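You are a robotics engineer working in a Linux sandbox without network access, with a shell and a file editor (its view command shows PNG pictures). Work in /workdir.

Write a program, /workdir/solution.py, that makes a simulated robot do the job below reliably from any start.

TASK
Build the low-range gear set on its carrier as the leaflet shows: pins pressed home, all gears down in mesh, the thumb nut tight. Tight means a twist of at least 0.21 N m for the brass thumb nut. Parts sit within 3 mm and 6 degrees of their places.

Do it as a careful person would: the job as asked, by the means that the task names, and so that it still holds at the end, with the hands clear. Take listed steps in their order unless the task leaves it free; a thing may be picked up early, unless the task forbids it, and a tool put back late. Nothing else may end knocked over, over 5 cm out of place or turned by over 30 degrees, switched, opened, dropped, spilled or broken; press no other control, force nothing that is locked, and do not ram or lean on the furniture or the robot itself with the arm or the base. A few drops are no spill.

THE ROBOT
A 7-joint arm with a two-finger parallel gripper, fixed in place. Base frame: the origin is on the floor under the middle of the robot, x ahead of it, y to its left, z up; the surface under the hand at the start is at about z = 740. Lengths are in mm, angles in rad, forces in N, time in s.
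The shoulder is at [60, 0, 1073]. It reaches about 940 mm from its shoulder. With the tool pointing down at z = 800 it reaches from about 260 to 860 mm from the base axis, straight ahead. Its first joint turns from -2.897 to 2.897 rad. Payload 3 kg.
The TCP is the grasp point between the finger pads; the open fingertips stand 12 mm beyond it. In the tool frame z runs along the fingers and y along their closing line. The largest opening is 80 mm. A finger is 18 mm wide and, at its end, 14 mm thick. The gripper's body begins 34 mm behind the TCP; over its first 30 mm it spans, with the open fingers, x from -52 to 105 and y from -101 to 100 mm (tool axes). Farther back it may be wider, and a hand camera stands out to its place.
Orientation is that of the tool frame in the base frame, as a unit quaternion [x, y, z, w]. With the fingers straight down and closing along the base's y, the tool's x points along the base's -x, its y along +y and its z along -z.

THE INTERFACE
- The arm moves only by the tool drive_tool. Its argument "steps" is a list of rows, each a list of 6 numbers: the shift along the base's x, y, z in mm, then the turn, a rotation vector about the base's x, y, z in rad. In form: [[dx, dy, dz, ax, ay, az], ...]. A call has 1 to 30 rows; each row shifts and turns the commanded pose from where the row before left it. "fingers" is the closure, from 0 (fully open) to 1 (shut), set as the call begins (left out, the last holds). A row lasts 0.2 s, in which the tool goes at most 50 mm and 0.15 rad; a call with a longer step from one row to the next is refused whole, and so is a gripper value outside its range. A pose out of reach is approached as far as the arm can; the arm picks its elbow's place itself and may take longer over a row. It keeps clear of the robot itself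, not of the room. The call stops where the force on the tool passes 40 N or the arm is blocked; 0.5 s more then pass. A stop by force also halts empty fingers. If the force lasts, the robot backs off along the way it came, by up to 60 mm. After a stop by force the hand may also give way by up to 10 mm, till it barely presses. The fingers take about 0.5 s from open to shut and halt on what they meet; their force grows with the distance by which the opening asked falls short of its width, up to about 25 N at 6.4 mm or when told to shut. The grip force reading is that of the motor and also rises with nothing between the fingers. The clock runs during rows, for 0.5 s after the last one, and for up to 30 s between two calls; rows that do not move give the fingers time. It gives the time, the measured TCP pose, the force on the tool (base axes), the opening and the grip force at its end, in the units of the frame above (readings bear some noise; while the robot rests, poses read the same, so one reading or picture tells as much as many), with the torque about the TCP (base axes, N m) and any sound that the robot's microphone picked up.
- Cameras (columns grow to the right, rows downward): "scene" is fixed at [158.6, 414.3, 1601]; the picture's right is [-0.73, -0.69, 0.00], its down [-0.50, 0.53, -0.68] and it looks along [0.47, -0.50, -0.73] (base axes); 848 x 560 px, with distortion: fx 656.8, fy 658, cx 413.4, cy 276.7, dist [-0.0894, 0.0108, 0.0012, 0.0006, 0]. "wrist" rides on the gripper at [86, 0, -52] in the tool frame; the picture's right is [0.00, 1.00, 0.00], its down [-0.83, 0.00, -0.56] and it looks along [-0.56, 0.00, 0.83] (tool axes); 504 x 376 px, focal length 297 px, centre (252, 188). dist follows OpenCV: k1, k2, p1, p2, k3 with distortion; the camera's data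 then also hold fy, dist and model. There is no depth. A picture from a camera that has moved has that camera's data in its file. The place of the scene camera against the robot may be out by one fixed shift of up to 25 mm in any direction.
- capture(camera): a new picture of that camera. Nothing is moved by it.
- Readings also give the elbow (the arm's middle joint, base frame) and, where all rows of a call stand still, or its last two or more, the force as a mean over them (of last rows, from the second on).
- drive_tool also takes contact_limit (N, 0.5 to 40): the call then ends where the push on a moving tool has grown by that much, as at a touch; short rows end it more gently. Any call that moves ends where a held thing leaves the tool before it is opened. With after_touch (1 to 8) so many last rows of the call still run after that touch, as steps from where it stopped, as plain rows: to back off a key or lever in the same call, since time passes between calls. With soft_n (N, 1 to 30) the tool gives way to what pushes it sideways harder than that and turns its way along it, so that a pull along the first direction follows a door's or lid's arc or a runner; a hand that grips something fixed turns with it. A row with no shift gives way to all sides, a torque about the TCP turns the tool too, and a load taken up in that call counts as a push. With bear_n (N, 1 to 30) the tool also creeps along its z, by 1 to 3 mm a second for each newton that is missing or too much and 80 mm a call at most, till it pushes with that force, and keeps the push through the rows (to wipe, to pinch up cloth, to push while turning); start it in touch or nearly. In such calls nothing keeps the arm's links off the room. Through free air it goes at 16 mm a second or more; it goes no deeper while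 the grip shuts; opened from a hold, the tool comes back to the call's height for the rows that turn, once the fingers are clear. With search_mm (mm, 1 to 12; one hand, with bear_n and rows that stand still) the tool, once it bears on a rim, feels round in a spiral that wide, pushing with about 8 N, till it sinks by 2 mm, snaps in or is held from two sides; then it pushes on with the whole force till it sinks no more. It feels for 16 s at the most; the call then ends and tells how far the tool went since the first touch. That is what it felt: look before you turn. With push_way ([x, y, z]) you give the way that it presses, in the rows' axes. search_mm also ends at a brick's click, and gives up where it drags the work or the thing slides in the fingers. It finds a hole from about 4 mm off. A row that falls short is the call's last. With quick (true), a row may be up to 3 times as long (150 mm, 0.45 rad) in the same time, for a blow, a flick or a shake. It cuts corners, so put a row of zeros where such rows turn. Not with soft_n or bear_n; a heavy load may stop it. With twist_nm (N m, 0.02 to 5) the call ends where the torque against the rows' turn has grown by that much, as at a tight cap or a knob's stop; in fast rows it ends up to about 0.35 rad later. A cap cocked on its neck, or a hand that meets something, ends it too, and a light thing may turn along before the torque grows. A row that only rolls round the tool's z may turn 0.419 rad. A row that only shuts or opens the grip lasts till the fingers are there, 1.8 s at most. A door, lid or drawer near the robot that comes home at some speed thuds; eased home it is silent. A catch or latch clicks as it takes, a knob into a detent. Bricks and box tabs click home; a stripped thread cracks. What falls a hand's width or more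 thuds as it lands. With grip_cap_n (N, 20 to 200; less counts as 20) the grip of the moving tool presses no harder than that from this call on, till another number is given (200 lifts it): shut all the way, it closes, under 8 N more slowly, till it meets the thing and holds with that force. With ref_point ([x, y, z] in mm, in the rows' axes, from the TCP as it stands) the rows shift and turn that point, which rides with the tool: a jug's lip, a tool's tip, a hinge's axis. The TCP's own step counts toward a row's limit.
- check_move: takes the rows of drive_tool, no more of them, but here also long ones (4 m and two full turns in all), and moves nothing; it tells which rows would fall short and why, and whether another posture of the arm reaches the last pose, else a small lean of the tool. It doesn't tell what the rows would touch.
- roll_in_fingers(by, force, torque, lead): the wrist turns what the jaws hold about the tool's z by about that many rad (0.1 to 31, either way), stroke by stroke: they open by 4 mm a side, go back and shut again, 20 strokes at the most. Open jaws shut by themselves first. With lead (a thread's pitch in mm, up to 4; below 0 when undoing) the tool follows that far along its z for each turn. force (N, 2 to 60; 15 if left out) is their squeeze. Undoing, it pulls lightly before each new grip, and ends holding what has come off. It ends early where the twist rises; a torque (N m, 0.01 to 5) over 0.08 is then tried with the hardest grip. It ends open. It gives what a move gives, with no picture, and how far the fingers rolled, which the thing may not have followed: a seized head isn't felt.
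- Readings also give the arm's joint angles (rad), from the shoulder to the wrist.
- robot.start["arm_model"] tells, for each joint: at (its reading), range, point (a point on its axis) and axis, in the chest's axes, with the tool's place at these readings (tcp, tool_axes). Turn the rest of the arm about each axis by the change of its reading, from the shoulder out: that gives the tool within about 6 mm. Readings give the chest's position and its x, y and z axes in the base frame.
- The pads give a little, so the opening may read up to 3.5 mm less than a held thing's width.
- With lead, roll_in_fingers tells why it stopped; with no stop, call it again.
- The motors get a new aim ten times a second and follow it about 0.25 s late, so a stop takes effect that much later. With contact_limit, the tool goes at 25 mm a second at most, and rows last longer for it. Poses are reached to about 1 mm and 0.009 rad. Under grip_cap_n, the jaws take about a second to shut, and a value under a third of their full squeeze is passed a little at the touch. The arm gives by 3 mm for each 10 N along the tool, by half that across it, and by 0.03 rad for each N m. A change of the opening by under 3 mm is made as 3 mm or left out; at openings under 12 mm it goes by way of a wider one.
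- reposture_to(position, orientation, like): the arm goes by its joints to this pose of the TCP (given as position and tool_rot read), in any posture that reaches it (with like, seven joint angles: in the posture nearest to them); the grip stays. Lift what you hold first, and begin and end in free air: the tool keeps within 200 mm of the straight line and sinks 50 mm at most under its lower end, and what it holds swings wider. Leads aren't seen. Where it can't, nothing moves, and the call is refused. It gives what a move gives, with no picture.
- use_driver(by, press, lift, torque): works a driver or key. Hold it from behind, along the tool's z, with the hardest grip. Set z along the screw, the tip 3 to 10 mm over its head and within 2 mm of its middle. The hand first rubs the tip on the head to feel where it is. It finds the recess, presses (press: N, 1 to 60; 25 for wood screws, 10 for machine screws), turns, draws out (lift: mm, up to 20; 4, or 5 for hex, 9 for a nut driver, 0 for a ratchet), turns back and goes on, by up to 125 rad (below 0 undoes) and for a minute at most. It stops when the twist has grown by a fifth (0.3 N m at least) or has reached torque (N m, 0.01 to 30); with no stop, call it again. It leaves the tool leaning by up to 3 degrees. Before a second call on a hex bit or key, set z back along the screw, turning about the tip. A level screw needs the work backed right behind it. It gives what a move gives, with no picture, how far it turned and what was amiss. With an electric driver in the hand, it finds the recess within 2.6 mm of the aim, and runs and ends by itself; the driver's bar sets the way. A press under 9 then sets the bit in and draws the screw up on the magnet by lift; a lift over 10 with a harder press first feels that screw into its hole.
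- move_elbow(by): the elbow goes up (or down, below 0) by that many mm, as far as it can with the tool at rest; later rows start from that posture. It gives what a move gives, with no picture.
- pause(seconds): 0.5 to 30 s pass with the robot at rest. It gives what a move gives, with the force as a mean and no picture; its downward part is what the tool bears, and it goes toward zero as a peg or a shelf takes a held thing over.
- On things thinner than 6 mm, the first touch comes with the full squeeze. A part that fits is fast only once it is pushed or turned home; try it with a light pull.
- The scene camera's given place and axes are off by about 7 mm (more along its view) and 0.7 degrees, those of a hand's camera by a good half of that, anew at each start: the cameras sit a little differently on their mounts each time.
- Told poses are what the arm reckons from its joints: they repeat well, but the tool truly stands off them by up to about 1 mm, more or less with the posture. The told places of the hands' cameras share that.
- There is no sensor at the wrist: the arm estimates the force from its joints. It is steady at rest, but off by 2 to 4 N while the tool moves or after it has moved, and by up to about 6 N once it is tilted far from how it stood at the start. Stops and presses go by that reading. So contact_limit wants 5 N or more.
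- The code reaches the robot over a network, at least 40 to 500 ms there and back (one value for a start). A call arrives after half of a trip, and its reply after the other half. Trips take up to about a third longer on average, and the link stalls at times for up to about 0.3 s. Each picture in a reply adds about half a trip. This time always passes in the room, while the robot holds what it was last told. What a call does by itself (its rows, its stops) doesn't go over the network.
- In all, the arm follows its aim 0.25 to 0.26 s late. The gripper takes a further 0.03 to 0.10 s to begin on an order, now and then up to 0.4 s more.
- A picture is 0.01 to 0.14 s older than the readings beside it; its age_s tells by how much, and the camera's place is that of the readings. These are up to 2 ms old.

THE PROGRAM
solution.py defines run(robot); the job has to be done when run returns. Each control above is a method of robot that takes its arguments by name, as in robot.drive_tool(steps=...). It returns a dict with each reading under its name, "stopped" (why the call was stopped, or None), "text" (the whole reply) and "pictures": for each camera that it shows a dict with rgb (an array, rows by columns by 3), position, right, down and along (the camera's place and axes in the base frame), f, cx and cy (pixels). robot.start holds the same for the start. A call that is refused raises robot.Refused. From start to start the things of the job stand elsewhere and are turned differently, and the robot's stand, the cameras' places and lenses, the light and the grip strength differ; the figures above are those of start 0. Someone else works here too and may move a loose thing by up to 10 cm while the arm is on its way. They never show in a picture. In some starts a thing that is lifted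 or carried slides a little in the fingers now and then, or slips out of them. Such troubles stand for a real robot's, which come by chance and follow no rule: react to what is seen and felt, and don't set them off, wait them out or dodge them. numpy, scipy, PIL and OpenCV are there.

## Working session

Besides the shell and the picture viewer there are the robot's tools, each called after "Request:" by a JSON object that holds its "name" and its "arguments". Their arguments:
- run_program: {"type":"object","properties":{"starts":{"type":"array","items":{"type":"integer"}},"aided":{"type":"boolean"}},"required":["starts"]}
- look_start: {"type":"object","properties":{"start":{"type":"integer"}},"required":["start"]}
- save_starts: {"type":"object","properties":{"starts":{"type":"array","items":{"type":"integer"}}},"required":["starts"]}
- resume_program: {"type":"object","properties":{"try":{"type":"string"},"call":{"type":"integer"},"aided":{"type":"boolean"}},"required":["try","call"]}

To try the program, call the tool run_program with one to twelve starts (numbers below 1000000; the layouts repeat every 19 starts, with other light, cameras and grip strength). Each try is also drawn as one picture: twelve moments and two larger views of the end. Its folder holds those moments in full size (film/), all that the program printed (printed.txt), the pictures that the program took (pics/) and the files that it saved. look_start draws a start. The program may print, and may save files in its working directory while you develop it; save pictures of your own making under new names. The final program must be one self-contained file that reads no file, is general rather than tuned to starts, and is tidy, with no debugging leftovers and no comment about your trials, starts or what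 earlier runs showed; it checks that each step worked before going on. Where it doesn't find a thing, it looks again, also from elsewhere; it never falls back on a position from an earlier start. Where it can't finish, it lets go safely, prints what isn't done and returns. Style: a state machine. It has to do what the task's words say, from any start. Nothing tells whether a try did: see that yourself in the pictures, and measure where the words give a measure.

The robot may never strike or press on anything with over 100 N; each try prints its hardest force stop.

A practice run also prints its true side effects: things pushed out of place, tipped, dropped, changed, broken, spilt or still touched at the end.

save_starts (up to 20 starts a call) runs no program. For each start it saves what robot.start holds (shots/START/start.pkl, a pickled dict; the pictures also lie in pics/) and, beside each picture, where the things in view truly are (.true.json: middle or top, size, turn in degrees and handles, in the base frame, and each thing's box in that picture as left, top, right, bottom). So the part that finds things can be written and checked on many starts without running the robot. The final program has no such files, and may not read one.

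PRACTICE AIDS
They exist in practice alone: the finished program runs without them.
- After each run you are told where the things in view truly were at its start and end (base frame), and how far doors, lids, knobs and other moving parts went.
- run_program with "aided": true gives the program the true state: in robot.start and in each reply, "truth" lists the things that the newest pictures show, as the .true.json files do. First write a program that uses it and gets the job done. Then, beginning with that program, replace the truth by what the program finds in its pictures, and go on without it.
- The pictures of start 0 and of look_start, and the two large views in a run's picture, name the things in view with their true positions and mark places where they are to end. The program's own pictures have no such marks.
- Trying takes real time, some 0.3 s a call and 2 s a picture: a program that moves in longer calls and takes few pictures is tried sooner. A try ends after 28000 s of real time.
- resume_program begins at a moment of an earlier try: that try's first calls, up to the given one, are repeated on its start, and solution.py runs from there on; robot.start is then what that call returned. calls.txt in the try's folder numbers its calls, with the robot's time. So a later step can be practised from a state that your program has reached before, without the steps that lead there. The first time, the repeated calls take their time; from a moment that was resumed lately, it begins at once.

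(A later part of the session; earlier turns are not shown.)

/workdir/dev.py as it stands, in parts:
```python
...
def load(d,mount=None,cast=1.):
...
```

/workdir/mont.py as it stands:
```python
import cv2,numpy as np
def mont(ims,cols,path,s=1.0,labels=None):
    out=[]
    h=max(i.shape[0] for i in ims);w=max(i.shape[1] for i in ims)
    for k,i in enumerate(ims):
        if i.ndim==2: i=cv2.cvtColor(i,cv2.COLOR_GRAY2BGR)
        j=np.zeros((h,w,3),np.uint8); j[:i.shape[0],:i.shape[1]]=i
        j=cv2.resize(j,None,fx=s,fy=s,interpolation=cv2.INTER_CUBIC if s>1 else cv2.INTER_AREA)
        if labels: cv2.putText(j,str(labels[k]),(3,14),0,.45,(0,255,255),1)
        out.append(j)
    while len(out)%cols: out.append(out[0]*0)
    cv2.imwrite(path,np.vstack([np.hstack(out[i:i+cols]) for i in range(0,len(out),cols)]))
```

```bash
cd /workdir && cat t30.py exp5.py spy.py mk.sh lg.py; ls runs | tail -12; python3 t30.py 051_start45:480:600 | head -60
```

```text
from dev import *
for a in sys.argv[1:]:
    d,lo,hi=a.split(':'); L=pickle.load(open('runs/'+d+'/log.pkl','rb')); print(d)
    for i in range(int(lo),min(int(hi),len(L)-1)):
        n,t,kw,r=L[i]
        if t=='press_pins' and 'contact_limit' in kw:
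            print(i,np.sum(kw['steps'],0)[:3],L[i-1][3]['position'],r['position'],r['contact_force'],r.get('heard',''),'|',L[i+1][3].get('heard',''))

np.set_printoptions(precision=2, suppress=True, linewidth=200)
def run(robot):
    arm = Arm(robot); arm.move(arm.aim.level(852), speed=30)
    def show(): r = arm.reading; print(r['position'], r.get('mean force'), r['ft_torque'], r['grip_width'], r.get('heard', ''))
    for k in range(22):
        arm.drive([[0, 0, -1 if k < 10 else -3, 0, 0, 0]] + [arm.STILL] * 2); show()

import pickle as _pk, time as _tm, traceback as _tb
np.set_printoptions(precision=1, suppress=True, linewidth=200)
class Spy:
    def __init__(s, r):
        s._r = r; s.start = r.start; s.Refused = r.Refused; s.log = []; s.tag = ''; s.info = {}; s.truth = []; s._add('start', {}, r.start)
    def _add(s, name, kw, rep):
        d = {k: v for k, v in rep.items() if k != 'pictures'}
        d['pictures'] = {c: {**p, 'rgb': cv2.imencode('.png', np.asarray(p['rgb']))[1]} for c, p in rep.get('pictures', {}).items()}
        d['info'] = _pk.loads(_pk.dumps(s.info))
        if name == 'reposture_to': print('      ok reposture', np.array(rep['position']) - kw['position'], s.log[-1][3].get('joint angles'), rep['joint angles'], rep['time_s'] - s.log[-1][3].get('time_s', 0))
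        if name == 'capture': s.truth = rep.get('truth') or []; s.at = s.last
        if 'tool_rot' in rep: s.last = rep
        s.log.append((name, s.tag, kw, d))
        if name != 'start' and (rep.get('stopped') or 'heard' in rep.get('text', '')):
            print('      #%d' % (len(s.log) - 1), {k: v for k, v in kw.items() if k != 'steps'}, rep.get('position'), rep.get('contact_force'), rep.get('grip_width'), str(rep['stopped']).split(': ')[-1].replace('the force on the tool ','')[:30], rep.get('heard', ''))
    def __getattr__(s, name):
        f = getattr(s._r, name)
        def g(**kw):
            rep = f(**kw); s._add(name, kw, rep); return rep
        return g
    def nearest(s, kind, ref):
        T = sorted([t for t in s.truth if t['name'] == _NM.get(kind.name, kind.name)], key=lambda t: np.linalg.norm(t['centre'] - ref))
        return T[0] if T else None
_NM = {'pin': 'planet pin', 'bush': 'bronze bush', 'thumb nut': 'brass thumb nut'}
def _inhand(job):
    arm = job.arm; ref = np.array(job.robot.at['position']) + arm.axes @ job.hold.offset + job.part.kind.height / 2 * UP
    t = job.robot.nearest(job.part.kind, ref)
    return ((t['centre'] - ref) @ arm.axes, t['tilt']) if t else (np.zeros(3), -1)
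def _blk(b): return b and (b.centre, b.top, b.half, b.turn, b.radius, b.wedge)
_ls, _ft = Job.least_score, Job.feel_top
def _ls2(s, part, compared): s.seen = part; return _ls(s, part, compared)
def _ft2(s, *a): h = _ft(s, *a); s.highs = (s.highs or []) + [h]; return h
Job.least_score, Job.feel_top = _ls2, _ft2
HOOK = None; _t0 = _tm.time()
def run(robot):
    spy = Spy(robot); job = Job(spy); state = job.locate_carrier; arm = job.arm
    def info():
        B = job.bench
        spy.info = dict(mount=arm.mount, cast=arm.cast, kind=job.part and job.part.kind.name, foot=job.part and job.part.foot, hold=job.hold and tuple(job.hold)[:2], target=job.target, centre=B and B.centre, turn=B and B.turn, left=len(job.todo))
        if B and B.table and spy.tag in ('survey', 'examine', 'sight', 'pick'):
            spy.info.update(table=_blk(B.table), leaflet=_blk(B.leaflet), rack=_blk(B.rack), parts=[(p.kind.name, p.foot, p.turn, p.score, p.slot, p.stray, p.axis) for p in B.parts], fitted=[(p.kind.name, p.foot) for p in B.fitted], suspects=list(job.suspects), todo=[k.name for k in job.todo])
    try:
        while state:
            name = spy.tag = state.__name__; info(); job.seen = job.pressed = job.highs = None
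            print('%4.0f #%d' % (_tm.time() - _t0, len(spy.log) - 1), name, job.todo[0].name if job.todo else '', len(job.todo), *((job.part.foot, np.array([*job.grasp.pinch[2:4], job.grasp.room])) if name == 'pick' else (job.hold.offset, arm.opening) if name in ('carry', 'fit', 'park') else ()))
            state = state(); nxt = state and state.__name__
            if name == 'align': print('      truth inhand %s tilt %d' % _inhand(job))
            if job.seen:
                p = job.seen; t = spy.nearest(p.kind, p.middle)
                print('      seen', p.kind.name, p.middle, 'tilt %.0f score %.2f' % (np.degrees(np.arccos(p.axis[2])), p.score), 'true', t and (t['centre'], t['tilt']))
            if job.pressed: print('      ok press', job.pressed['position'][2], job.pressed['contact_force'][2])
            if job.highs and job.highs != [0.0]: print('      ok highs' if max(job.highs) < 2 else '      HIGH', np.array(job.highs))
            if nxt == 'recover' and arm.opening < 3:
                spy.tag = 'x_lost'; spy.capture(camera='scene'); known = [p.middle for p in job.bench.parts + job.bench.fitted]
                print('      FELL', [(t['centre'], t['tilt']) for t in spy.truth if t['name'] == _NM.get(job.part.kind.name, job.part.kind.name) and all(np.linalg.norm(t['centre'] - k) > 8 for k in known)], 'from', job.part.foot, 'centre', job.bench.centre)
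            if len(spy.log) > 2600: print('too long'); break
            if HOOK: state = HOOK(job, name, state)
    except Exception: print(_tb.format_exc())
    finally:
        _pk.dump(spy.log, open('log.pkl', 'wb')); print(' ' * 3000)
cd /workdir; cat src/*.py spy.py > solution.py; python3 -c "import solution"
from dev import *
for a in sys.argv[1:]:
    d,lo,hi=a.split(':'); L=pickle.load(open('runs/'+d+'/log.pkl','rb')); print(d)
    for i in range(int(lo),int(hi)+1):
        n,t,kw,r=L[i]
        if 'position' not in r: print(i,t,n); continue
        A=Rotation.from_quat(r['tool_rot']).as_matrix()
        print(i,t,len(kw.get('steps',[])),r['position'],'y%.2f l%.2f'%(np.arctan2(-A[0,1],A[1,1]),np.arctan2(-A[2,0],-A[2,2])),np.round(r['joint angles'],1).tolist(),r['contact_force'],r['grip_width'],(r['stopped'] or '')[18:50],r.get('heard',''),[k+str(r[k]) for k in r if 'short' in k or 'reach' in k] or '')
047_start17
048_start17
049_start3
050_start3
051_start42
051_start43
051_start44
051_start45
051_start46
051_start47
051_start48
051_start49
051_start45
527 [  0.    0.  -12.5] [638.1, -57.4, 840.2] [639.2, -56.4, 834.6] [-0.8, 0.9, 14.3] snap | pop, pop
531 [ -2.6   0.3 -13. ] [639.0, -57.9, 840.7] [638.1, -56.8, 834.5] [-1.8, -0.1, 14.5] snap | 
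535 [  0.    0.  -12.5] [581.2, -0.9, 839.9] [581.4, -0.9, 835.2] [-6.9, -1.1, 18.7]  | 
540 [  0.    0.  -12.5] [580.8, -57.7, 840.3] [581.5, -57.2, 834.7] [-5.8, -0.9, 18.1] snap, pop | 
544 [ -2.6   0.3 -13. ] [582.6, -57.3, 840.0] [581.0, -57.8, 834.6] [-2.5, -2.7, 16.0]  | 
548 [  0.    0.  -12.5] [637.8, -0.9, 840.5] [637.9, -0.9, 834.8] [-6.8, -2.3, 16.4]  | 
552 [ -4.4   0.4 -15. ] [639.3, -57.9, 840.0] [638.3, -57.1, 834.6] [2.5, 0.2, 16.7] snap | pop
556 [ -3.4   0.4 -17. ] [638.8, -57.4, 840.1] [638.5, -57.5, 834.6] [-1.3, -2.3, 21.1] snap | pop, pop
560 [  0.    0.  -12.5] [638.0, -57.5, 840.2] [638.7, -57.4, 834.8] [-3.9, 1.1, 15.0] snap | 
564 [ -2.6   0.  -13. ] [581.9, -0.4, 840.1] [581.5, -0.9, 835.2] [0.1, -0.3, 18.9]  | 
569 [ -4.5   0.5 -15. ] [582.9, -57.7, 840.3] [581.3, -57.6, 834.5] [-0.1, -2.4, 18.6] snap | pop, pop
573 [ -3.4   0.4 -17. ] [582.1, -57.6, 840.1] [580.8, -57.1, 834.8] [-4.1, -0.7, 26.2] snap | 
577 [ -2.6   0.  -13. ] [638.9, -0.8, 839.9] [637.7, -0.8, 834.7] [-0.4, -1.5, 16.4]  | 
581 [ -2.6   0.3 -13. ] [638.6, -57.1, 840.0] [638.1, -57.5, 834.6] [-1.6, -1.7, 13.0] snap | pop
585 [ -4.4   0.4 -15. ] [639.1, -58.0, 840.4] [637.7, -57.1, 834.6] [-0.8, -1.0, 18.0] snap | pop
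589 [ -3.4   0.4 -17. ] [638.9, -57.2, 840.3] [638.1, -57.5, 834.5] [-2.3, -1.1, 22.4] snap | pop
593 [  0.    0.  -12.5] [638.4, -57.1, 840.2] [638.4, -57.2, 834.8] [-4.5, -1.3, 13.9] snap | pop
597 [ -2.6   0.3 -13. ] [638.7, -57.8, 840.0] [637.8, -57.2, 834.7] [-2.3, -2.6, 14.8] snap | pop
```

```bash
cd /workdir && cat src/25_bench.py; cat exp4.py; cat mk4.sh; head -c 600 exp4_tab.py
```

```text
# ---------------------------------------------------------------- planning

def box_points(low, high, step):
    """Points on the faces of a box."""
    ticks = [np.linspace(a, b, int((b - a) / step) + 2) for a, b in zip(low, high)]
    points = np.stack(np.meshgrid(*ticks), -1).reshape(-1, 3)
    return points[((points == low) | (points == high)).any(1)]


# The palm, the gripper's body, its plug, the camera and the wrist, in the tool frame.
HAND = np.vstack([box_points((-18, -101, -50), (18, 101, -PALM), 8),
                  box_points((-33, -101, -100), (33, 101, -52), 10),
                  box_points((-53, -15, -100), (-28, 15, -44), 10),
                  box_points((33, -28, -90), (108, 28, -42), 10),
                  box_points((-55, -55, -260), (55, 55, -110), 35)])
FINGER = box_points((-9.5, 0, -36), (9.5, 14, FINGERTIP), 5)
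FINGER[:, 1] *= 1 + (FINGERTIP - FINGER[:, 2]) / 48
NO_LOAD = np.zeros((0, 3))


def stretch(pose):
    """Distance from the shoulder to the wrist with the tool at a pose."""
    z = pose.axes[:, 2]
    span = pose.p - 207.0 * z - SHOULDER
    return float(np.hypot(span @ z, np.linalg.norm(np.cross(span, z)) - 88.0))


def within_reach(pose):
    """The pose, shifted towards or away from the shoulder by as much as it is out of reach."""
    excess = stretch(pose) - np.clip(stretch(pose), LEAST_STRETCH, FULL_STRETCH)
    return pose._replace(p=pose.p - excess * heading(azimuth(pose.p)))


def yaws_at(place, yaw, period):
    """The yaws that equal a given one up to a period and that the wrist can take at a place."""
    low, high = azimuth(place) + np.array(YAW_RANGE)
    return np.arange(low + (yaw - low) % period, high, period)


def gap(points, blocks, most=30.0):
    """The least distance of any point from any block."""
    return min([block.distance(points[points[:, 2] < block.top + most]).min(initial=most) for block in blocks],
               default=most)


def finger_room(pose, opening, obstacles, load=NO_LOAD):
    """The least gap between the fingers, with their load, and the obstacles."""
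    points = np.vstack([(FINGER + [0, opening / 2, 0]) * [1, side, 1] for side in (-1, 1)] + [load])
    near = np.linalg.norm(points, axis=1).max() + 15
    return gap(pose.p + points @ pose.axes.T, [block for block in obstacles if block.beside(pose.p) < near])


Grasp = namedtuple("Grasp", "pinch opening room worth")


class Hold(namedtuple("Hold", "offset turn points width")):
    """A held part's foot, turn and surface in the tool frame, and the jaws' opening on it."""

    def pose(self, foot, yaw):
        return Pose(foot - Pose(foot, yaw).axes @ self.offset, yaw)


class Bench:
    """What stands where on the table, and where the hand has room."""

    def __init__(self, centre, turn):
        self.centre, self.turn = centre, turn
        self.plate = Block(centre, PLATE_Z, (PLATE_HALF, PLATE_HALF), turn)
        self.table = self.leaflet = self.rack = None
        self.parts, self.fitted = [], []
        self.tried = []     # grasps tried on the part in turn: its place, with the tool's yaw and lean

    def is_open(self, points):
        """Whether places are on the table and off the base plate and the leaflet's stand."""
        blocks = [block for block in (self.plate, self.leaflet) if block]
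        return np.all([self.table.beside(points) < 0] + [block.beside(points) > 0 for block in blocks], 0)

    def shows(self, view, point):
        ray = np.linspace(point, view.place, 40)
        hidden = self.leaflet is not None and self.leaflet.distance(ray).min() < 0
        return self.is_open(point) and np.linalg.norm(point - view.place) < 560 and not hidden

    def missing(self, wanted):
        return Counter(wanted) - Counter(part.kind for part in self.parts)

    def update(self, views, wanted):
        """Finds the furniture and the standing parts anew."""
        if self.table is None:
            towards = azimuth(self.centre)
            self.table, self.leaflet = find_table(views, self.centre, towards + wrap(self.turn - towards, PI / 2))
        self.rack = find_rack(views, self.table, self.is_open) or self.rack
        racked = [Part(PIN, slot_foot(self.rack, slot), slot=slot) for slot in RACK_SLOTS if self.rack]
        self.parts = [part for part in self.parts if part.stray] + [pin for pin in racked if is_racked(views, pin)]
        found = [(part, view) for kind in self.missing(wanted) if kind is not PIN for view in views
                 for part in find_parts(view, kind, view.lift(view.middle, TABLE_Z), 330)
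                 if part.score > kind.likeness and self.shows(view, part.foot)]
        found.sort(key=lambda f: (f[0].kind is not CROSS, apart(f[0].foot, f[1].place) / 1500 - f[0].score))
        for part, _ in found:
            if all(apart(part.foot, other.middle) > 16 + 10 * other.stray for other in self.parts):
                self.parts.append(part)

    def free_seats(self, kind):
        places = pin_places(self.centre, self.turn)[::-1] if kind.count > 1 else [self.centre]
        return [at(place, kind.seat) for place in places
                if not any(part.kind is kind and apart(part.foot, place) < 1 for part in self.fitted)]

    def obstacles(self, but=None):
        wall = self.table.centre + (self.table.half[0] + 100) * heading(self.table.turn)
        blocks = [self.plate, self.leaflet, self.rack, Block(wall, np.inf, (100, 2000), self.table.turn),
                  Block(self.centre, RIM_Z, radius=RIM_OUTER, hole=RIM_INNER),
                  Block(self.centre, DISC_Z, radius=RIM_OUTER), Block(self.centre, SHAFT_TOP, radius=8)]
        blocks += [Block(self.centre + BOLT_CIRCLE * way, PLATE_Z + 7, radius=9)
                   for way in heading(self.turn + PI / 4 + np.arange(4) * PI / 2)]
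        return [block for block in blocks if block] + [
            block for part in self.parts + self.fitted if part is not but for block in part.blocks()]

    def mark_known(self, view, margin):
        """Marks the pixels that the known things cover."""
        blocks = [block for block in self.obstacles()
                  if block is not self.plate and block.top < np.inf and block.beside(view.place) < 600]
        view.cluttered = np.max([view.cover(block.corners(margin)) for block in blocks], 0)

    def suspects(self, views):
        """Places where the views show something on the mat or the plate that isn't accounted for."""
        grid = level_grid(at(self.table.centre, TABLE_Z + 7), max(self.table.half), 3.0)
        strange, pins = np.zeros(grid.shape[:2], np.float32), []
        for view in views:
            self.mark_known(view, 5)
            thing = (view.free - view.classes["ground"]) * (1 - view.cluttered)
            near = np.linalg.norm(grid - view.place, axis=-1) < 520
            strange = np.maximum(strange, cv2.GaussianBlur(view.sample(thing, grid), (0, 0), 1.3) * near)
            pins += [pin.foot for pin in find_by_face(view, PIN, view.lift(view.middle, TABLE_Z), 200)
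                     if pin.score > 0.88 and self.table.beside(pin.foot) < -15
                     and not view.sample(view.cluttered, pin.foot + PIN.height * UP[None, None]).any()]
        strange = ((strange > 0.5) & (self.table.beside(grid) < -15)).astype(np.uint8)
        count, labels = cv2.connectedComponents(strange)
        patches = [grid[labels == k].mean(0) for k in range(1, count) if np.count_nonzero(labels == k) > 12]
        return spaced(patches + pins, 20)

    def hiding_places(self):
        """Places where a fallen part may lie on, in or behind another loose thing."""
        places = [slot_foot(self.rack, slot) for slot in (-45, 45) if self.rack]
        return spaced(places + [part.middle for part in sorted(self.parts, key=lambda part: -part.kind.radius)], 45)

    def room(self, pose, opening, obstacles, load=NO_LOAD):
        """The least gap between the hand, with its load, and the obstacles; the body's gap counts half."""
        body = pose.p + HAND @ pose.axes.T
        least = gap(body, [block for block in obstacles if block.beside(pose.p) < (300 if block.top > CARRY_Z else 170)])
        return min(body[:, 2].min() - TABLE_Z, least, least / 2, finger_room(pose, opening, obstacles, load))

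    def plan_views(self, place):
        """Up to four poses from which the camera sees a place from different sides."""
        obstacles = self.obstacles()
        for height in (140.0, 200.0, 290.0):
            poses = [Pose(at(place - (0.67 * height - 51) * heading(yaw), TABLE_Z + height), yaw)
                     for yaw in yaws_at(place, azimuth(place), PI / 4)]
            poses = [pose for pose in poses
                     if LEAST_STRETCH < stretch(pose) < FULL_STRETCH and self.room(pose, MAX_OPENING, obstacles) > 8]
            if len(poses) >= 3:
                break
        return [poses[k] for k in np.linspace(0, len(poses) - 1, min(len(poses), 4)).round().astype(int)]

    def tried_on(self, part):
        return [pose for pose in self.tried if apart(pose.p, part.middle) < 15]

    def rate(self, pinch, play, obstacles):
        """The grasp with that much play between the jaws, and what it is worth."""
        pose, span = pinch.jaws()
        opening = span + play
        reach = min(FULL_STRETCH - stretch(pose), stretch(pose.raised(50)) - LEAST_STRETCH)
        room = min(self.room(pose, opening, obstacles), 10 * reach, MAX_OPENING - opening - 1.5)
        for width in np.arange(pinch.width, opening, 16) if pinch.part.stray and room > -1 else ():
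            room = min(room, max(finger_room(pose, width, obstacles), -1))
        worth = min(room, 10) + 4 * min(room - 3, 0) + 10 * min(room, 0) + 0.1 * play + min(play - 9, 0)
        worth -= 3 * sum(abs(old.yaw - pose.yaw) + abs(old.lean - pose.lean) < 0.4 for old in self.tried_on(pinch.part))
        if pinch.depth:
            x, _, z = (pinch.point - pose.p) @ pose.axes
            bite = min(PAD - abs(x), FINGERTIP - z)
            worth += 6 * min(bite - 4, 0) + 20 * min(bite - 1, 0)
        return Grasp(pinch, opening, room, worth - pinch.drawbacks - max(stretch(pose) - EASY_STRETCH, 0) / 3)

    def plan_grasp(self, part):
        """The best grasp on a part, or None: a plain one if there is room for it."""
        obstacles = self.obstacles(but=part)
        best = Grasp(None, 0.0, -np.inf, -np.inf)
        for pinch in sorted(part.pinches(), key=lambda pinch: pinch.drawbacks):
            if best.worth > min(11.8 - pinch.drawbacks, 9):
                break
            best = max([best] + [self.rate(pinch, play, obstacles) for play in (18, 9)], key=lambda grasp: grasp.worth)
        if best.room < 1:
            best = max(best, self.search_grasp(part, obstacles), key=lambda grasp: grasp.worth)
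        return best if best.room > -1.5 else None

    def search_grasp(self, part, obstacles):
        """Seeks any hold on a cramped part, by random trials that close in on the best ones."""
        towards = azimuth(part.foot)
        low = np.array([3, towards + YAW_RANGE[0], min(LEANS), -7, -3, 4])
        high = np.array([part.kind.height - 3, towards + YAW_RANGE[1], max(LEANS), 7, 11, 9])
        trials, kept = RANDOM.uniform(low, high, (700, 6)), []
        for spread in np.geomspace(0.2, 0.02, 14):
            kept += [(self.rate(Pinch(part, *trial[:5]), trial[5], obstacles), trial) for trial in trials]
            kept = sorted(kept, key=lambda entry: -entry[0].worth)[:20]
            steps = RANDOM.normal(size=(100, 6)) * spread * np.minimum(high - low, [99, 1.5, 99, 99, 99, 99])
            trials = np.clip(np.repeat([trial for _, trial in kept], 5, 0) + steps, low, high)
        return kept[0][0]

    def is_gripped(self, part, grasp, opening):
        """Whether jaws that have shut to an opening hold the part, and nothing else with it."""
        pose, span = grasp.pinch.jaws()
        if not part.stray:
            return abs(opening - span) < 3
        touch_nothing = finger_room(pose, opening - 5, self.obstacles(but=part)) > min(grasp.room, 0) - 0.6
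        return touch_nothing and min(grasp.pinch.width, part.kind.width) - 4 < opening < span + 7

    def plan_parking(self, grasp, hold):
        """The pose that sets a held part down, upright if it can, at the nearest roomy spot, and that spot."""
        obstacles, part = self.obstacles(), grasp.pinch.part
        lean, _ = grasp.pinch.parking
        spots = at(SHOULDER, TABLE_Z) + np.vstack([distance * heading(azimuth(part.foot) + np.arange(-1.5, 1.5, 0.05))
                                                   for distance in range(510 if lean < -0.7 else 420, 640, 30)])
        gaps = np.min([block.beside(spots) - (60 if block.top > RIM_Z else 0) for block in obstacles]
                      + [-self.table.beside(spots) - 60], 0) - np.abs(part.kind.shell()).max()
        plans = []
        for spot in spots[np.argsort(0.03 * np.linalg.norm(spots - part.foot, axis=1) - np.minimum(gaps, 45))][:120]:
            for yaw in sorted(azimuth(spot) + np.array([-PI, PI]) / 2, key=lambda yaw: abs(yaw - grasp.pinch.yaw)):
                load, hand = (points @ Pose(spot, yaw, lean).axes.T for points in (hold.points, HAND))
                pose = Pose(spot - at(load.mean(0), min(load[:, 2].min(), hand[:, 2].min() - 4)), yaw, lean)
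                plans.append((self.room(pose.raised(3), grasp.opening, obstacles, hold.points), pose, spot))
                if plans[-1][0] > 6:
                    return pose, spot
        return max(plans, key=lambda plan: plan[0])[1:]

    def route(self, start, goal, opening, load=NO_LOAD):
        """Poses from start to goal: up, across at the lowest height that clears everything, and down."""
        obstacles = self.obstacles()
        lowest = TABLE_Z + 45 + load[:, 2].max() if len(load) else CARRY_Z
        for z in np.arange(lowest, SURVEY_Z + 15, 15):
            corners = [within_reach(pose.level(max(z, pose.p[2]))) for pose in (start, goal)]
            wanted = np.clip(min(self.room(pose, opening, obstacles, load) for pose in corners) - 1, 6, 12)
            if all(self.room(within_reach(pose), opening, obstacles, load) > wanted
                   for pose in between(*corners, 15, 0.15)):
                break
        return corners + [goal]

import os as _os
_seed = int.from_bytes(_os.urandom(3), 'big'); _R = np.random.default_rng(_seed); NDROP = 3; LEFT = 0
def _resume(self):
    s = self.robot.start
    pos, centre, turn, mount, cast, left, _ = min(TAB, key=lambda t: np.linalg.norm(np.array(t[0]) - s['position']) + 100 * np.linalg.norm(np.array(t[6]) - s['joint angles']))
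    left = LEFT or left; self.arm.move(self.arm.aim.level(max(self.arm.aim.p[2], 930)))
    self.arm.mount, self.arm.cast = np.array(mount), np.array(cast); self.bench = B = Bench(np.array(centre), turn)
    while len(self.todo) > left:
        kind = self.todo.pop(0); B.fitted.append(Part(kind, B.free_seats(kind)[0], turn))
    self.arm.heard["snap"] = len(self.pins); self.share = _seed; self.drops = 0; self.left0 = left; self.since = 0
    self.record(); return self.survey
_resume.__name__ = 'locate_carrier'; Job.locate_carrier = _resume
def HOOK(job, name, state):
    arm = job.arm
    if state and state.__name__ == 'record' and job.drops >= NDROP: return None
    if len(job.robot.log) - job.since > 170: print('      NOT RECOVERED'); return None
    if name == 'carry' and state.__name__ == 'align':
        if job.drops: job.robot.tag = 'x_again'; arm.look(); print('      RECOVERED %s tilt %d' % _inhand(job))
        if job.drops >= NDROP: job.since = len(job.robot.log); return state
        job.drops += 1; job.tries.clear(); job.since = len(job.robot.log)
        way = heading(_R.uniform(0, 2 * PI)) * _R.choice([0, _R.uniform(0, 30), _R.uniform(5, 30), _R.uniform(10, 40)])
        way *= -1 if (job.target - job.bench.centre) @ way > 0 else 1; job.robot.tag = 'x_drop'; arm.move(arm.aim._replace(p=arm.aim.p + way)); arm.set_opening(arm.opening + 5); arm.set_opening(0)
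        job.robot.tag = 'x_lost'; arm.look(); T = list(job.robot.truth); job.robot.capture(camera='scene'); known = [p.middle for p in job.bench.parts + job.bench.fitted if p.kind is job.part.kind]
        print('      DROP', way, {(tuple((t['centre'] - job.bench.centre).round().tolist()), t['tilt']) for t in T + job.robot.truth if t['name'] == _NM.get(job.part.kind.name, job.part.kind.name) and all(np.linalg.norm(t['centre'] - k) > 8 for k in known)}, 'centre', job.bench.centre)
        return job.recover
    return state
cd /workdir; cat src/*.py spy.py exp4_tab.py exp4.py > solution.py; echo "$1" >> solution.py; python3 -c "import solution"

TAB = [([639.5, 148.3, 876.8], [610.81, 119.39, 780.0], 1.5728, [2.082, 3.146, -1.53, 1.059, -4.247, -4.177], [0.9380999803543091, 1.0120999813079834, 1.0498000383377075], 16, [0.003, 0.428, 0.253, 2.04, -0.169, 0.689, -0.426]), ([639.2, 91.2, 877.2], [610.81, 119.39, 780.0], 1.5728, [2.082, 3.146, -1.53, 1.059, -4.247, -4.177], [0.9380999803543091, 1.0120999813079834, 1.0498000383377075], 15, [0.265, 0.391, -0.108, 2.08, 0.044, 0.681, 0.909]), ([584.0, 91.2, 876.6], [610.81, 119.39, 780.0], 1.5728, [2.082, 3.146, -1.53, 1.059, -4.247, -4.177], [0.9380999803543091, 1.0120999813079834, 1.04980
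```

```bash
cd /workdir && python3 lg.py 051_start45:505:545; python3 - <<'E'
import pickle
L=pickle.load(open('runs/051_start45/log.pkl','rb'))
for i in (517,527,528): print(i, L[i][3]['text'])
E
ls runs/051_start45 runs/051_start45/film
```

```text
051_start45
505 pick 8 [394.6, 138.3, 755.8] y0.20 l0.00 [0.2, 0.3, 0.1, 2.8, -0.6, 0.1, 0.6] [-0.8, -1.1, 0.4] 29.4   
506 pick 2 [394.5, 138.3, 755.9] y0.20 l0.00 [0.2, 0.3, 0.1, 2.8, -0.6, 0.0, 0.6] [-1.3, -1.1, 1.9] 11.0   
507 pick 4 [394.4, 137.9, 781.0] y0.20 l0.00 [0.1, 0.2, 0.2, 2.8, -0.5, 0.1, 0.6] [0.1, -1.7, -4.6] 11.0   
508 carry 3 [394.6, 138.4, 801.5] y0.20 l0.00 [-0.0, 0.2, 0.3, 2.8, -0.3, 0.2, 0.4] [0.5, -1.1, -4.5] 11.0   
509 carry 3 [432.3, 125.7, 801.6] y0.01 l0.01 [-0.1, 0.2, 0.3, 2.7, -0.4, 0.2, 0.6] [-0.1, -0.9, -5.1] 11.0   
510 carry 2 [432.2, 125.7, 801.8] y0.01 l0.01 [-0.1, 0.2, 0.3, 2.7, -0.4, 0.2, 0.6] [-0.3, -0.8, -4.8] 11.0   
511 carry 4 [431.3, 126.0, 846.4] y0.01 l0.01 [-0.2, 0.0, 0.5, 2.8, -0.1, 0.3, 0.4] [-0.2, -2.5, -3.8] 11.0   
512 carry 12 [608.4, 30.0, 907.8] y-0.00 l0.00 [-0.3, 0.3, 0.3, 2.2, -0.1, 0.7, 0.2] [0.0, -1.4, -4.9] 11.0   
513 carry 2 [608.4, 30.2, 908.0] y-0.00 l0.00 [-0.3, 0.3, 0.3, 2.2, -0.1, 0.7, 0.2] [-0.1, -1.5, -4.8] 11.0   
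514 align capture
515 align 4 [609.3, 30.9, 859.6] y-0.00 l0.00 [-0.2, 0.4, 0.3, 2.2, -0.2, 0.6, 0.2] [-0.3, -2.2, -4.4] 11.0   
516 fit 17 [609.2, 31.1, 820.9] y0.00 l0.00 [-0.2, 0.4, 0.3, 2.2, -0.3, 0.5, 0.2] [0.1, -1.0, -0.6] 11.0   
517 fit 2 [609.6, 30.9, 819.7] y0.00 l-0.00 [-0.2, 0.4, 0.3, 2.2, -0.2, 0.5, 0.2] [0.1, -1.6, 1.7] 20.0  pop 
518 check_seat 4 [609.1, 30.8, 876.9] y0.00 l-0.00 [-0.3, 0.3, 0.3, 2.2, -0.2, 0.6, 0.2] [0.0, -2.3, 0.3] 20.0   
519 check_seat 5 [610.1, -88.6, 877.0] y0.00 l-0.00 [-0.4, 0.3, 0.2, 2.2, -0.1, 0.6, -0.1] [0.0, -1.6, 0.8] 0.0   
520 check_seat 24 [610.7, -88.4, 821.9] y0.00 l-0.00 [-0.4, 0.5, 0.2, 2.2, -0.2, 0.5, -0.0] [-0.3, -0.7, 3.6] 0.0   
521 check_seat 4 [609.9, -88.4, 877.2] y0.00 l-0.00 [-0.4, 0.3, 0.2, 2.2, -0.1, 0.6, -0.1] [1.5, -1.9, 0.1] 0.0   
522 check_seat 5 [609.3, 30.2, 877.3] y0.00 l-0.00 [-0.3, 0.3, 0.3, 2.2, -0.2, 0.6, 0.2] [0.2, -2.7, 0.0] 0.0   
523 check_seat 24 [609.0, 30.3, 821.9] y0.00 l0.00 [-0.2, 0.4, 0.3, 2.2, -0.2, 0.5, 0.2] [-0.4, -1.8, 4.8] 0.0   
524 check_seat 4 [609.1, 30.6, 877.0] y0.00 l-0.00 [-0.3, 0.3, 0.3, 2.2, -0.2, 0.6, 0.2] [0.3, -1.9, -0.3] 0.0   
525 press_pins 7 [637.4, -57.4, 876.6] y-0.79 l0.00 [-0.2, 0.4, 0.1, 2.1, -0.1, 0.7, 0.7] [0.4, -1.3, 0.0] 0.0   
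526 press_pins 5 [638.1, -57.4, 840.2] y-0.78 l0.00 [-0.2, 0.5, 0.1, 2.1, -0.1, 0.6, 0.8] [0.1, -1.7, 0.5] 0.0   
527 press_pins 8 [639.2, -56.4, 834.6] y-0.78 l0.00 [-0.2, 0.5, 0.1, 2.1, -0.1, 0.6, 0.8] [-0.8, 0.9, 14.3] 0.0  snap 
528 press_pins 4 [637.9, -57.8, 877.0] y-0.78 l-0.00 [-0.2, 0.4, 0.1, 2.1, -0.1, 0.7, 0.8] [1.0, -2.2, 0.4] 0.0  pop, pop 
529 press_pins 2 [638.5, -57.4, 877.1] y-0.78 l-0.00 [-0.2, 0.4, 0.1, 2.1, -0.1, 0.7, 0.8] [0.7, -1.8, 0.5] 0.0   
530 press_pins 5 [639.0, -57.9, 840.7] y-0.78 l-0.00 [-0.2, 0.5, 0.1, 2.1, -0.1, 0.6, 0.8] [1.3, -2.0, 0.4] 0.0   
531 press_pins 9 [638.1, -56.8, 834.5] y-0.78 l0.01 [-0.2, 0.5, 0.1, 2.1, -0.1, 0.6, 0.8] [-1.8, -0.1, 14.5] 0.0  snap 
532 press_pins 4 [638.9, -57.3, 876.9] y-0.78 l0.00 [-0.2, 0.4, 0.1, 2.1, -0.1, 0.7, 0.7] [1.3, -1.2, -1.0] 0.0   
533 press_pins 24 [580.9, -1.1, 877.0] y2.36 l-0.00 [-0.7, 0.3, 0.7, 2.3, -0.4, 0.6, -2.1] [0.1, -1.3, 0.0] 0.0   
534 press_pins 5 [581.2, -0.9, 839.9] y2.36 l-0.00 [-0.7, 0.4, 0.6, 2.3, -0.5, 0.5, -2.0] [0.4, -0.8, 1.0] 0.0   
535 press_pins 8 [581.4, -0.9, 835.2] y2.36 l-0.01 [-0.7, 0.4, 0.6, 2.3, -0.5, 0.5, -2.0] [-6.9, -1.1, 18.7] 0.0   
536 press_pins 4 [580.9, -1.1, 877.1] y2.36 l-0.00 [-0.7, 0.3, 0.7, 2.3, -0.4, 0.6, -2.1] [0.7, -2.5, 1.0] 0.0   
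537 press_pins 30 [580.9, -55.5, 877.0] y-1.78 l0.00 [-0.2, 0.2, 0.1, 2.3, -0.0, 0.6, 1.7] [0.0, -2.5, 0.6] 0.0   
538 press_pins 2 [581.7, -57.3, 877.0] y-1.91 l0.00 [-0.2, 0.2, 0.0, 2.3, -0.0, 0.6, 1.8] [1.1, -0.7, 0.7] 0.0   
539 press_pins 5 [580.8, -57.7, 840.3] y-1.91 l0.00 [-0.1, 0.3, 0.0, 2.3, -0.0, 0.5, 1.8] [0.9, -1.6, 1.6] 0.0   
540 press_pins 8 [581.5, -57.2, 834.7] y-1.91 l0.00 [-0.1, 0.3, 0.0, 2.3, -0.0, 0.5, 1.8] [-5.8, -0.9, 18.1] 0.0  snap, pop 
541 press_pins 4 [581.3, -57.3, 877.0] y-1.91 l0.00 [-0.1, 0.2, 0.0, 2.3, -0.0, 0.6, 1.8] [1.4, -1.9, 0.5] 0.0   
542 press_pins 2 [582.4, -57.8, 876.9] y-1.91 l0.00 [-0.1, 0.2, 0.0, 2.3, -0.0, 0.6, 1.8] [1.3, -2.0, 0.2] 0.0   
543 press_pins 5 [582.6, -57.3, 840.0] y-1.91 l0.00 [-0.2, 0.3, 0.1, 2.3, -0.0, 0.5, 1.8] [-0.6, -2.2, 0.9] 0.0   
544 press_pins 9 [581.0, -57.8, 834.6] y-1.91 l0.00 [-0.2, 0.3, 0.1, 2.3, -0.1, 0.5, 1.8] [-2.5, -2.7, 16.0] 0.0   
545 press_pins 4 [582.2, -58.3, 877.4] y-1.91 l0.00 [-0.2, 0.2, 0.1, 2.3, -0.0, 0.6, 1.8] [0.5, -2.0, 0.5] 0.0   
517 time_s: 906.9
position: [609.6, 30.9, 819.7]
tool_rot: [-0.002, 1.0, -0.003, -0.001]
contact_force: [0.1, -1.6, 1.7]
mean force: [0.1, -1.45, 1.29]
ft_torque: [0.15, -0.03, 0.08]
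grip_width: 20.0
grasp_force: 0.0
joint angles: [-0.222, 0.45, 0.262, 2.208, -0.243, 0.513, 0.225]
elbow: [269.0, -24.9, 1323.1]
joints allow a turn about the tool's z of: [2.618, -4.363]
chest position: [-0.0, 0.0, 1073.2]
chest axes: [[1.0, 0.0, 0.0], [0.0, 1.0, 0.0], [0.0, 0.0, 1.0]]
heard: pop
527 time_s: 931.6
position: [639.2, -56.4, 834.6]
tool_rot: [0.382, 0.924, -0.002, 0.001]
contact_force: [-0.8, 0.9, 14.3]
ft_torque: [0.04, 0.26, 0.05]
grip_width: 0.0
grasp_force: 20.6
joint angles: [-0.237, 0.469, 0.138, 2.098, -0.124, 0.581, 0.771]
elbow: [273.0, -40.1, 1317.9]
joints allow a turn about the tool's z of: [2.094, -5.061]
chest position: [-0.3, 0.1, 1073.2]
chest axes: [[1.0, 0.0, 0.0004], [0.0, 1.0, -0.0001], [-0.0004, 0.0001, 1.0]]
heard: snap
528 time_s: 933.1
position: [637.9, -57.8, 877.0]
tool_rot: [0.382, 0.924, -0.003, -0.002]
contact_force: [1.0, -2.2, 0.4]
ft_torque: [0.29, 0.12, 0.14]
grip_width: 0.0
grasp_force: 20.5
joint angles: [-0.246, 0.379, 0.148, 2.105, -0.098, 0.668, 0.752]
elbow: [249.9, -35.1, 1336.0]
joints allow a turn about the tool's z of: [2.094, -4.887]
chest position: [-0.0, 0.0, 1073.2]
chest axes: [[1.0, 0.0, 0.0], [0.0, 1.0, 0.0], [0.0, 0.0, 1.0]]
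heard: pop, pop
runs/051_start45:
calls.txt
film
film.png
log.pkl
pics
printed.txt
solution.py

runs/051_start45/film:
00_0s.png
01_36s.png
02_88s.png
03_127s.png
04_186s.png
05_261s.png
06_401s.png
07_557s.png
08_692s.png
09_810s.png
10_1000s.png
11_1123s.png
```

```bash
cd /workdir && python3 - <<'E'
import pickle,glob,numpy as np
for d in sorted(glob.glob('runs/041_*')+glob.glob('runs/051_*')+glob.glob('runs/029_*')):
    try: L=pickle.load(open(d+'/log.pkl','rb'))
    except Exception as e: print(d,e); continue
    ev=[(i,t,r['info'].get('kind'),r.get('heard')) for i,(n,t,kw,r) in enumerate(L) if 'pop' in str(r.get('heard'))]
    c=[r['info'].get('centre') for n,t,kw,r in L if r['info'].get('centre') is not None]
    print(d,np.round(c[0]) if c else None,len(ev),ev[:6])
E
```

```text
runs/029_start12 [611. 119. 780.] 6 [(232, 'fit', 'bush', 'pop'), (263, 'fit', 'bush', 'pop'), (291, 'fit', 'bush', 'pop'), (444, 'fit', 'planet gear', 'pop'), (497, 'fit', 'planet gear', 'pop'), (568, 'fit', 'carrier cross', 'pop, pop, pop, pop')]
runs/029_start17 [609.  20. 780.] 9 [(179, 'fit', 'bush', 'pop'), (205, 'fit', 'bush', 'pop'), (231, 'fit', 'bush', 'pop'), (333, 'fit', 'planet gear', 'pop'), (375, 'fit', 'planet gear', 'pop'), (421, 'fit', 'planet gear', 'pop')]
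runs/029_start3 [610.  21. 780.] 4 [(82, 'press_pins', 'pin', 'pop'), (182, 'fit', 'bush', 'pop'), (208, 'fit', 'bush', 'pop'), (235, 'fit', 'bush', 'pop')]
runs/029_start5 [453. 480. 780.] 3 [(135, 'press_pins', 'pin', 'pop'), (444, 'check_seat', 'ring gear', 'pop'), (457, 'check_seat', 'ring gear', 'pop')]
runs/041_start38 [ 560. -129.  780.] 3 [(195, 'fit', 'bush', 'pop'), (227, 'fit', 'bush', 'pop'), (258, 'fit', 'bush', 'pop')]
runs/041_start39 [451. 481. 780.] 7 [(177, 'fit', 'bush', 'pop'), (207, 'fit', 'bush', 'pop'), (238, 'fit', 'bush', 'pop'), (282, 'fit', 'bush', 'pop'), (415, 'fit', 'planet gear', 'pop'), (463, 'fit', 'planet gear', 'pop')]
runs/041_start40 [ 559. -131.  780.] 5 [(57, 'press_pins', 'pin', 'pop'), (177, 'fit', 'bush', 'pop'), (208, 'fit', 'bush', 'pop'), (239, 'fit', 'bush', 'pop'), (507, 'fit', 'carrier cross', 'pop')]
runs/041_start41 [610.  19. 780.] 8 [(120, 'press_pins', 'pin', 'pop'), (183, 'fit', 'bush', 'pop'), (240, 'fit', 'bush', 'pop'), (272, 'fit', 'bush', 'pop'), (486, 'fit', 'planet gear', 'pop'), (534, 'fit', 'ring gear', 'pop')]
runs/051_start42 [559. -30. 780.] 6 [(277, 'fit', 'bush', 'pop'), (310, 'fit', 'bush', 'pop'), (341, 'fit', 'bush', 'pop'), (565, 'fit', 'bush', 'pop'), (864, 'fit', 'planet gear', 'pop'), (933, 'fit', 'carrier cross', 'pop')]
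runs/051_start43 [452. 481. 780.] 6 [(215, 'fit', 'bush', 'pop'), (245, 'fit', 'bush', 'pop'), (276, 'fit', 'bush', 'pop'), (307, 'fit', 'bush', 'pop'), (609, 'fit', 'ring gear', 'pop'), (616, 'fit', 'ring gear', 'pop')]
runs/051_start44 [609. 170. 780.] 7 [(173, 'fit', 'bush', 'pop'), (205, 'fit', 'bush', 'pop'), (236, 'fit', 'bush', 'pop'), (376, 'fit', 'planet gear', 'pop'), (411, 'fit', 'planet gear', 'pop'), (446, 'fit', 'planet gear', 'pop')]
runs/051_start45 [610. -29. 780.] 20 [(201, 'fit', 'bush', 'pop'), (232, 'fit', 'bush', 'pop'), (263, 'fit', 'bush', 'pop'), (517, 'fit', 'ring gear', 'pop'), (528, 'press_pins', 'ring gear', 'pop, pop'), (540, 'press_pins', 'ring gear', 'snap, pop')]
runs/051_start46 [609. 121. 780.] 7 [(176, 'fit', 'bush', 'pop'), (206, 'fit', 'bush', 'pop'), (237, 'fit', 'bush', 'pop'), (267, 'fit', 'bush', 'pop'), (414, 'fit', 'planet gear', 'pop'), (481, 'fit', 'ring gear', 'pop')]
runs/051_start47 [560.  71. 780.] 5 [(147, 'press_pins', 'pin', 'pop'), (176, 'fit', 'bush', 'pop'), (234, 'fit', 'bush', 'pop'), (349, 'fit', 'planet gear', 'pop'), (385, 'fit', 'planet gear', 'pop')]
runs/051_start48 [488. 445. 780.] 3 [(172, 'fit', 'bush', 'pop'), (203, 'fit', 'bush', 'pop'), (553, 'fit', 'carrier cross', 'pop, pop')]
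runs/051_start49 [559.  68. 780.] 26 [(174, 'fit', 'bush', 'pop'), (207, 'fit', 'bush', 'pop'), (238, 'fit', 'bush', 'pop'), (270, 'fit', 'bush', 'pop'), (447, 'fit', 'planet gear', 'pop'), (511, 'fit', 'ring gear', 'pop')]
```

```bash
cd /workdir && cat > t31.py <<'E'
from dev import *
import glob
for d in sorted(glob.glob('runs/051_*')):
    L=pickle.load(open(d+'/log.pkl','rb')); print(d)
    k=0
    for i,(n,t,kw,r) in enumerate(L):
        if 'pop' in str(r.get('heard')) and k<7:
            k+=1
            p=[x for x in L[:i] if 'position' in x[3]][-1][3]
            print('  ',i,t,r['info'].get('kind'),{a:(round(b,2)) for a,b in kw.items() if a!='steps'},np.sum(kw['steps'],0)[:3].round(1),'before',p['position'][2],p['contact_force'],'after',r['position'][2],r['contact_force'],r['heard'])
E
python3 t31.py
```

```text
runs/051_start42
   277 fit bush {'contact_limit': 10} [  0.    0.  -64.5] before 868.5 [0.6, -1.4, -0.6] after 805.7 [-2.1, -1.2, 4.8] pop
   310 fit bush {'contact_limit': 10} [  0.    0.  -64.5] before 868.6 [0.1, -1.3, -0.4] after 806.0 [0.4, -1.8, 3.5] pop
   341 fit bush {'contact_limit': 10} [  0.    0.  -64.5] before 868.9 [0.9, -1.0, -0.6] after 806.3 [1.4, -1.6, 0.9] pop
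   565 fit bush {'contact_limit': 10} [  0.    0.  -64.5] before 868.7 [-0.6, -1.5, -0.2] after 806.0 [-2.2, -2.1, 3.8] pop
   864 fit planet gear {'contact_limit': 10} [  0.    0.  -54.5] before 859.3 [-0.4, -1.2, 0.1] after 818.7 [1.4, -1.1, -0.9] pop
   933 fit carrier cross {'fingers': 0.49} [0. 0. 0.] before 834.3 [1.7, -4.1, 3.1] after 833.8 [1.6, -0.4, 1.5] pop
runs/051_start43
   215 fit bush {'contact_limit': 10} [  0.    0.  -65.7] before 870.2 [1.6, -0.5, 0.4] after 806.0 [-0.1, -2.4, 4.2] pop
   245 fit bush {'contact_limit': 10} [  0.    0.  -64.5] before 867.9 [0.7, -0.9, 0.3] after 806.0 [2.4, 1.6, 2.4] pop
   276 fit bush {'contact_limit': 10} [  0.    0.  -64.5] before 867.6 [2.4, -1.1, 0.3] after 805.0 [6.7, 0.0, 4.2] pop
   307 fit bush {'contact_limit': 10} [  0.    0.  -64.5] before 867.8 [3.2, -0.3, -1.4] after 805.8 [0.5, -0.6, 3.4] pop
   609 fit ring gear {'contact_limit': 10} [  0.    0.  -39.4] before 858.9 [1.5, -0.7, -4.9] after 823.0 [1.9, -0.2, -3.1] pop
   616 fit ring gear {} [ 0.   0.  13.4] before 821.3 [2.4, 1.9, -0.9] after 833.2 [2.3, -1.2, -5.6] pop
runs/051_start44
   173 fit bush {'contact_limit': 10} [  0.    0.  -64.7] before 869.4 [1.9, -1.2, -2.7] after 806.2 [-3.2, -1.2, 3.4] pop
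   205 fit bush {'contact_limit': 10} [  0.    0.  -64.1] before 868.0 [0.8, -0.6, -0.4] after 805.7 [5.1, 0.0, 0.3] pop
   236 fit bush {'contact_limit': 10} [  0.    0.  -64.2] before 868.3 [1.1, -0.7, -2.2] after 805.8 [1.3, -3.6, 2.9] pop
   376 fit planet gear {'contact_limit': 10} [  0.    0.  -54.5] before 859.3 [0.7, -0.5, -1.8] after 819.5 [1.3, -1.9, -1.9] pop
   411 fit planet gear {'contact_limit': 10} [  0.    0.  -54.5] before 860.1 [1.8, 0.2, -3.3] after 825.9 [0.3, -3.0, -3.0] pop
   446 fit planet gear {'contact_limit': 10} [  0.    0.  -54.6] before 859.2 [1.0, -2.1, -3.0] after 806.1 [0.8, 0.1, 0.2] pop
   544 fit carrier cross {'fingers': 0.49} [0. 0. 0.] before 833.7 [0.6, -0.4, 1.2] after 833.7 [1.2, -0.6, 1.8] pop
runs/051_start45
   201 fit bush {'contact_limit': 10} [  0.    0.  -64.5] before 870.0 [0.5, -2.4, 0.0] after 806.3 [-0.1, -1.7, 3.4] pop
   232 fit bush {'contact_limit': 10} [  0.    0.  -64.5] before 870.4 [0.5, -2.2, -1.0] after 807.2 [0.2, -2.2, 3.8] pop
   263 fit bush {'contact_limit': 10} [  0.    0.  -64.5] before 870.4 [0.9, -2.5, -0.2] after 806.8 [-0.7, -2.8, 4.0] pop
   517 fit ring gear {'fingers': 0.75} [0. 0. 0.] before 820.9 [0.1, -1.0, -0.6] after 819.7 [0.1, -1.6, 1.7] pop
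   528 press_pins ring gear {} [ 0.   0.  49.5] before 834.6 [-0.8, 0.9, 14.3] after 877.0 [1.0, -2.2, 0.4] pop, pop
   540 press_pins ring gear {'contact_limit': 36} [  0.    0.  -12.5] before 840.3 [0.9, -1.6, 1.6] after 834.7 [-5.8, -0.9, 18.1] snap, pop
   553 press_pins ring gear {} [ 4.4 -0.4 52. ] before 834.6 [2.5, 0.2, 16.7] after 876.8 [0.9, -1.8, -0.5] pop
runs/051_start46
   176 fit bush {'contact_limit': 10} [  0.    0.  -64.5] before 868.6 [0.7, 0.3, 1.5] after 805.6 [1.0, -2.1, 4.3] pop
   206 fit bush {'contact_limit': 10} [  0.    0.  -64.5] before 868.7 [0.1, 0.9, -0.4] after 805.5 [-0.4, 0.4, 4.3] pop
   237 fit bush {'contact_limit': 10} [  0.    0.  -64.5] before 869.0 [0.8, -0.1, 1.5] after 805.3 [3.6, -0.2, 4.7] pop
   267 fit bush {'contact_limit': 10} [  0.    0.  -64.5] before 868.7 [0.9, 1.0, 0.5] after 806.1 [1.0, 0.7, 1.4] pop
   414 fit planet gear {'contact_limit': 10} [  0.    0.  -54.5] before 860.6 [0.9, 1.2, -0.2] after 806.7 [-1.3, 0.0, 3.2] pop
   481 fit ring gear {'contact_limit': 10} [  0.    0.  -13.2] before 832.1 [0.3, 0.9, -3.9] after 819.1 [-0.6, 1.5, -3.3] pop
   522 check_seat carrier cross {} [ 0.  0. 20.] before 833.3 [0.1, -0.1, 1.9] after 852.7 [-0.4, -0.1, 1.5] pop
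runs/051_start47
   147 press_pins pin {} [ 0.   0.  49.5] before 835.3 [-2.7, -3.0, 19.9] after 876.9 [0.6, -1.6, -1.1] pop
   176 fit bush {'contact_limit': 10} [  0.    0.  -64.5] before 868.6 [1.1, -1.8, -0.7] after 806.2 [-0.1, -4.2, 3.1] pop
   234 fit bush {'contact_limit': 10} [  0.    0.  -64.5] before 868.1 [0.3, -0.9, -1.4] after 805.3 [1.3, -1.9, 0.5] pop
   349 fit planet gear {'contact_limit': 10} [  0.    0.  -54.5] before 860.3 [0.8, -1.3, -0.2] after 807.6 [0.0, -1.7, 5.4] pop
   385 fit planet gear {'contact_limit': 10} [  0.    0.  -54.5] before 859.7 [0.9, -0.5, -2.5] after 824.1 [1.1, -1.4, -0.9] pop
runs/051_start48
   172 fit bush {'contact_limit': 10} [  0.    0.  -64.5] before 868.2 [0.9, -0.6, 0.9] after 805.4 [-0.1, 0.5, 3.7] pop
   203 fit bush {'contact_limit': 10} [  0.    0.  -64.5] before 868.6 [0.0, 0.0, 0.6] after 805.8 [-0.8, -1.3, 4.2] pop
   553 fit carrier cross {'fingers': 0.49} [0. 0. 0.] before 833.7 [-0.1, -1.0, 4.1] after 834.2 [0.3, -0.3, 2.3] pop, pop
runs/051_start49
   174 fit bush {'contact_limit': 10} [  0.    0.  -64.7] before 868.8 [-1.3, -1.4, -1.6] after 805.7 [0.0, -0.7, 2.5] pop
   207 fit bush {'contact_limit': 10} [  0.    0.  -64.3] before 868.7 [-1.2, 0.4, -0.9] after 806.0 [0.7, 2.2, 1.5] pop
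   238 fit bush {'contact_limit': 10} [  0.    0.  -64.5] before 868.8 [-0.4, 0.1, -2.3] after 848.6 [0.5, -0.4, -0.7] pop
   270 fit bush {'contact_limit': 10} [  0.    0.  -64.4] before 868.6 [0.1, -0.4, -2.5] after 806.1 [3.7, -0.2, 2.0] pop
   447 fit planet gear {'bear_n': 10, 'search_mm': 4} [0. 0. 0.] before 829.3 [-0.8, -0.6, -1.8] after 807.1 [0.4, -0.2, -0.1] pop
   511 fit ring gear {'contact_limit': 10} [  0.    0.  -38.4] before 857.9 [-0.9, 0.5, -6.4] after 820.1 [0.8, -0.3, -6.1] pop
   527 press_pins ring gear {} [ 0.   0.  49.5] before 834.7 [-6.7, 0.1, 20.2] after 877.1 [0.3, -1.3, -1.7] pop
```

```bash
cd /workdir && ls runs/051_start45/pics | tail -5; ls runs/051_start44/pics | tail -12; sed -n 515,530p runs/051_start45/calls.txt | cut -c1-150
```

```text
553_wrist.png
557_wrist.json
557_wrist.png
568_wrist.json
568_wrist.png
607_wrist.json
607_wrist.png
609_wrist.json
609_wrist.png
611_wrist.json
611_wrist.png
613_wrist.json
613_wrist.png
619_wrist.json
619_wrist.png
631_wrist.json
631_wrist.png
515 901.5 s drive_tool
516 905.6 s drive_tool
517 906.9 s drive_tool
518 908.3 s drive_tool
519 910.0 s drive_tool
520 915.5 s drive_tool
521 916.9 s drive_tool
522 918.6 s drive_tool
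523 924.1 s drive_tool
524 925.6 s drive_tool
525 927.7 s drive_tool
526 929.3 s drive_tool
527 931.6 s drive_tool
528 933.1 s drive_tool
529 934.2 s drive_tool
530 935.8 s drive_tool
```

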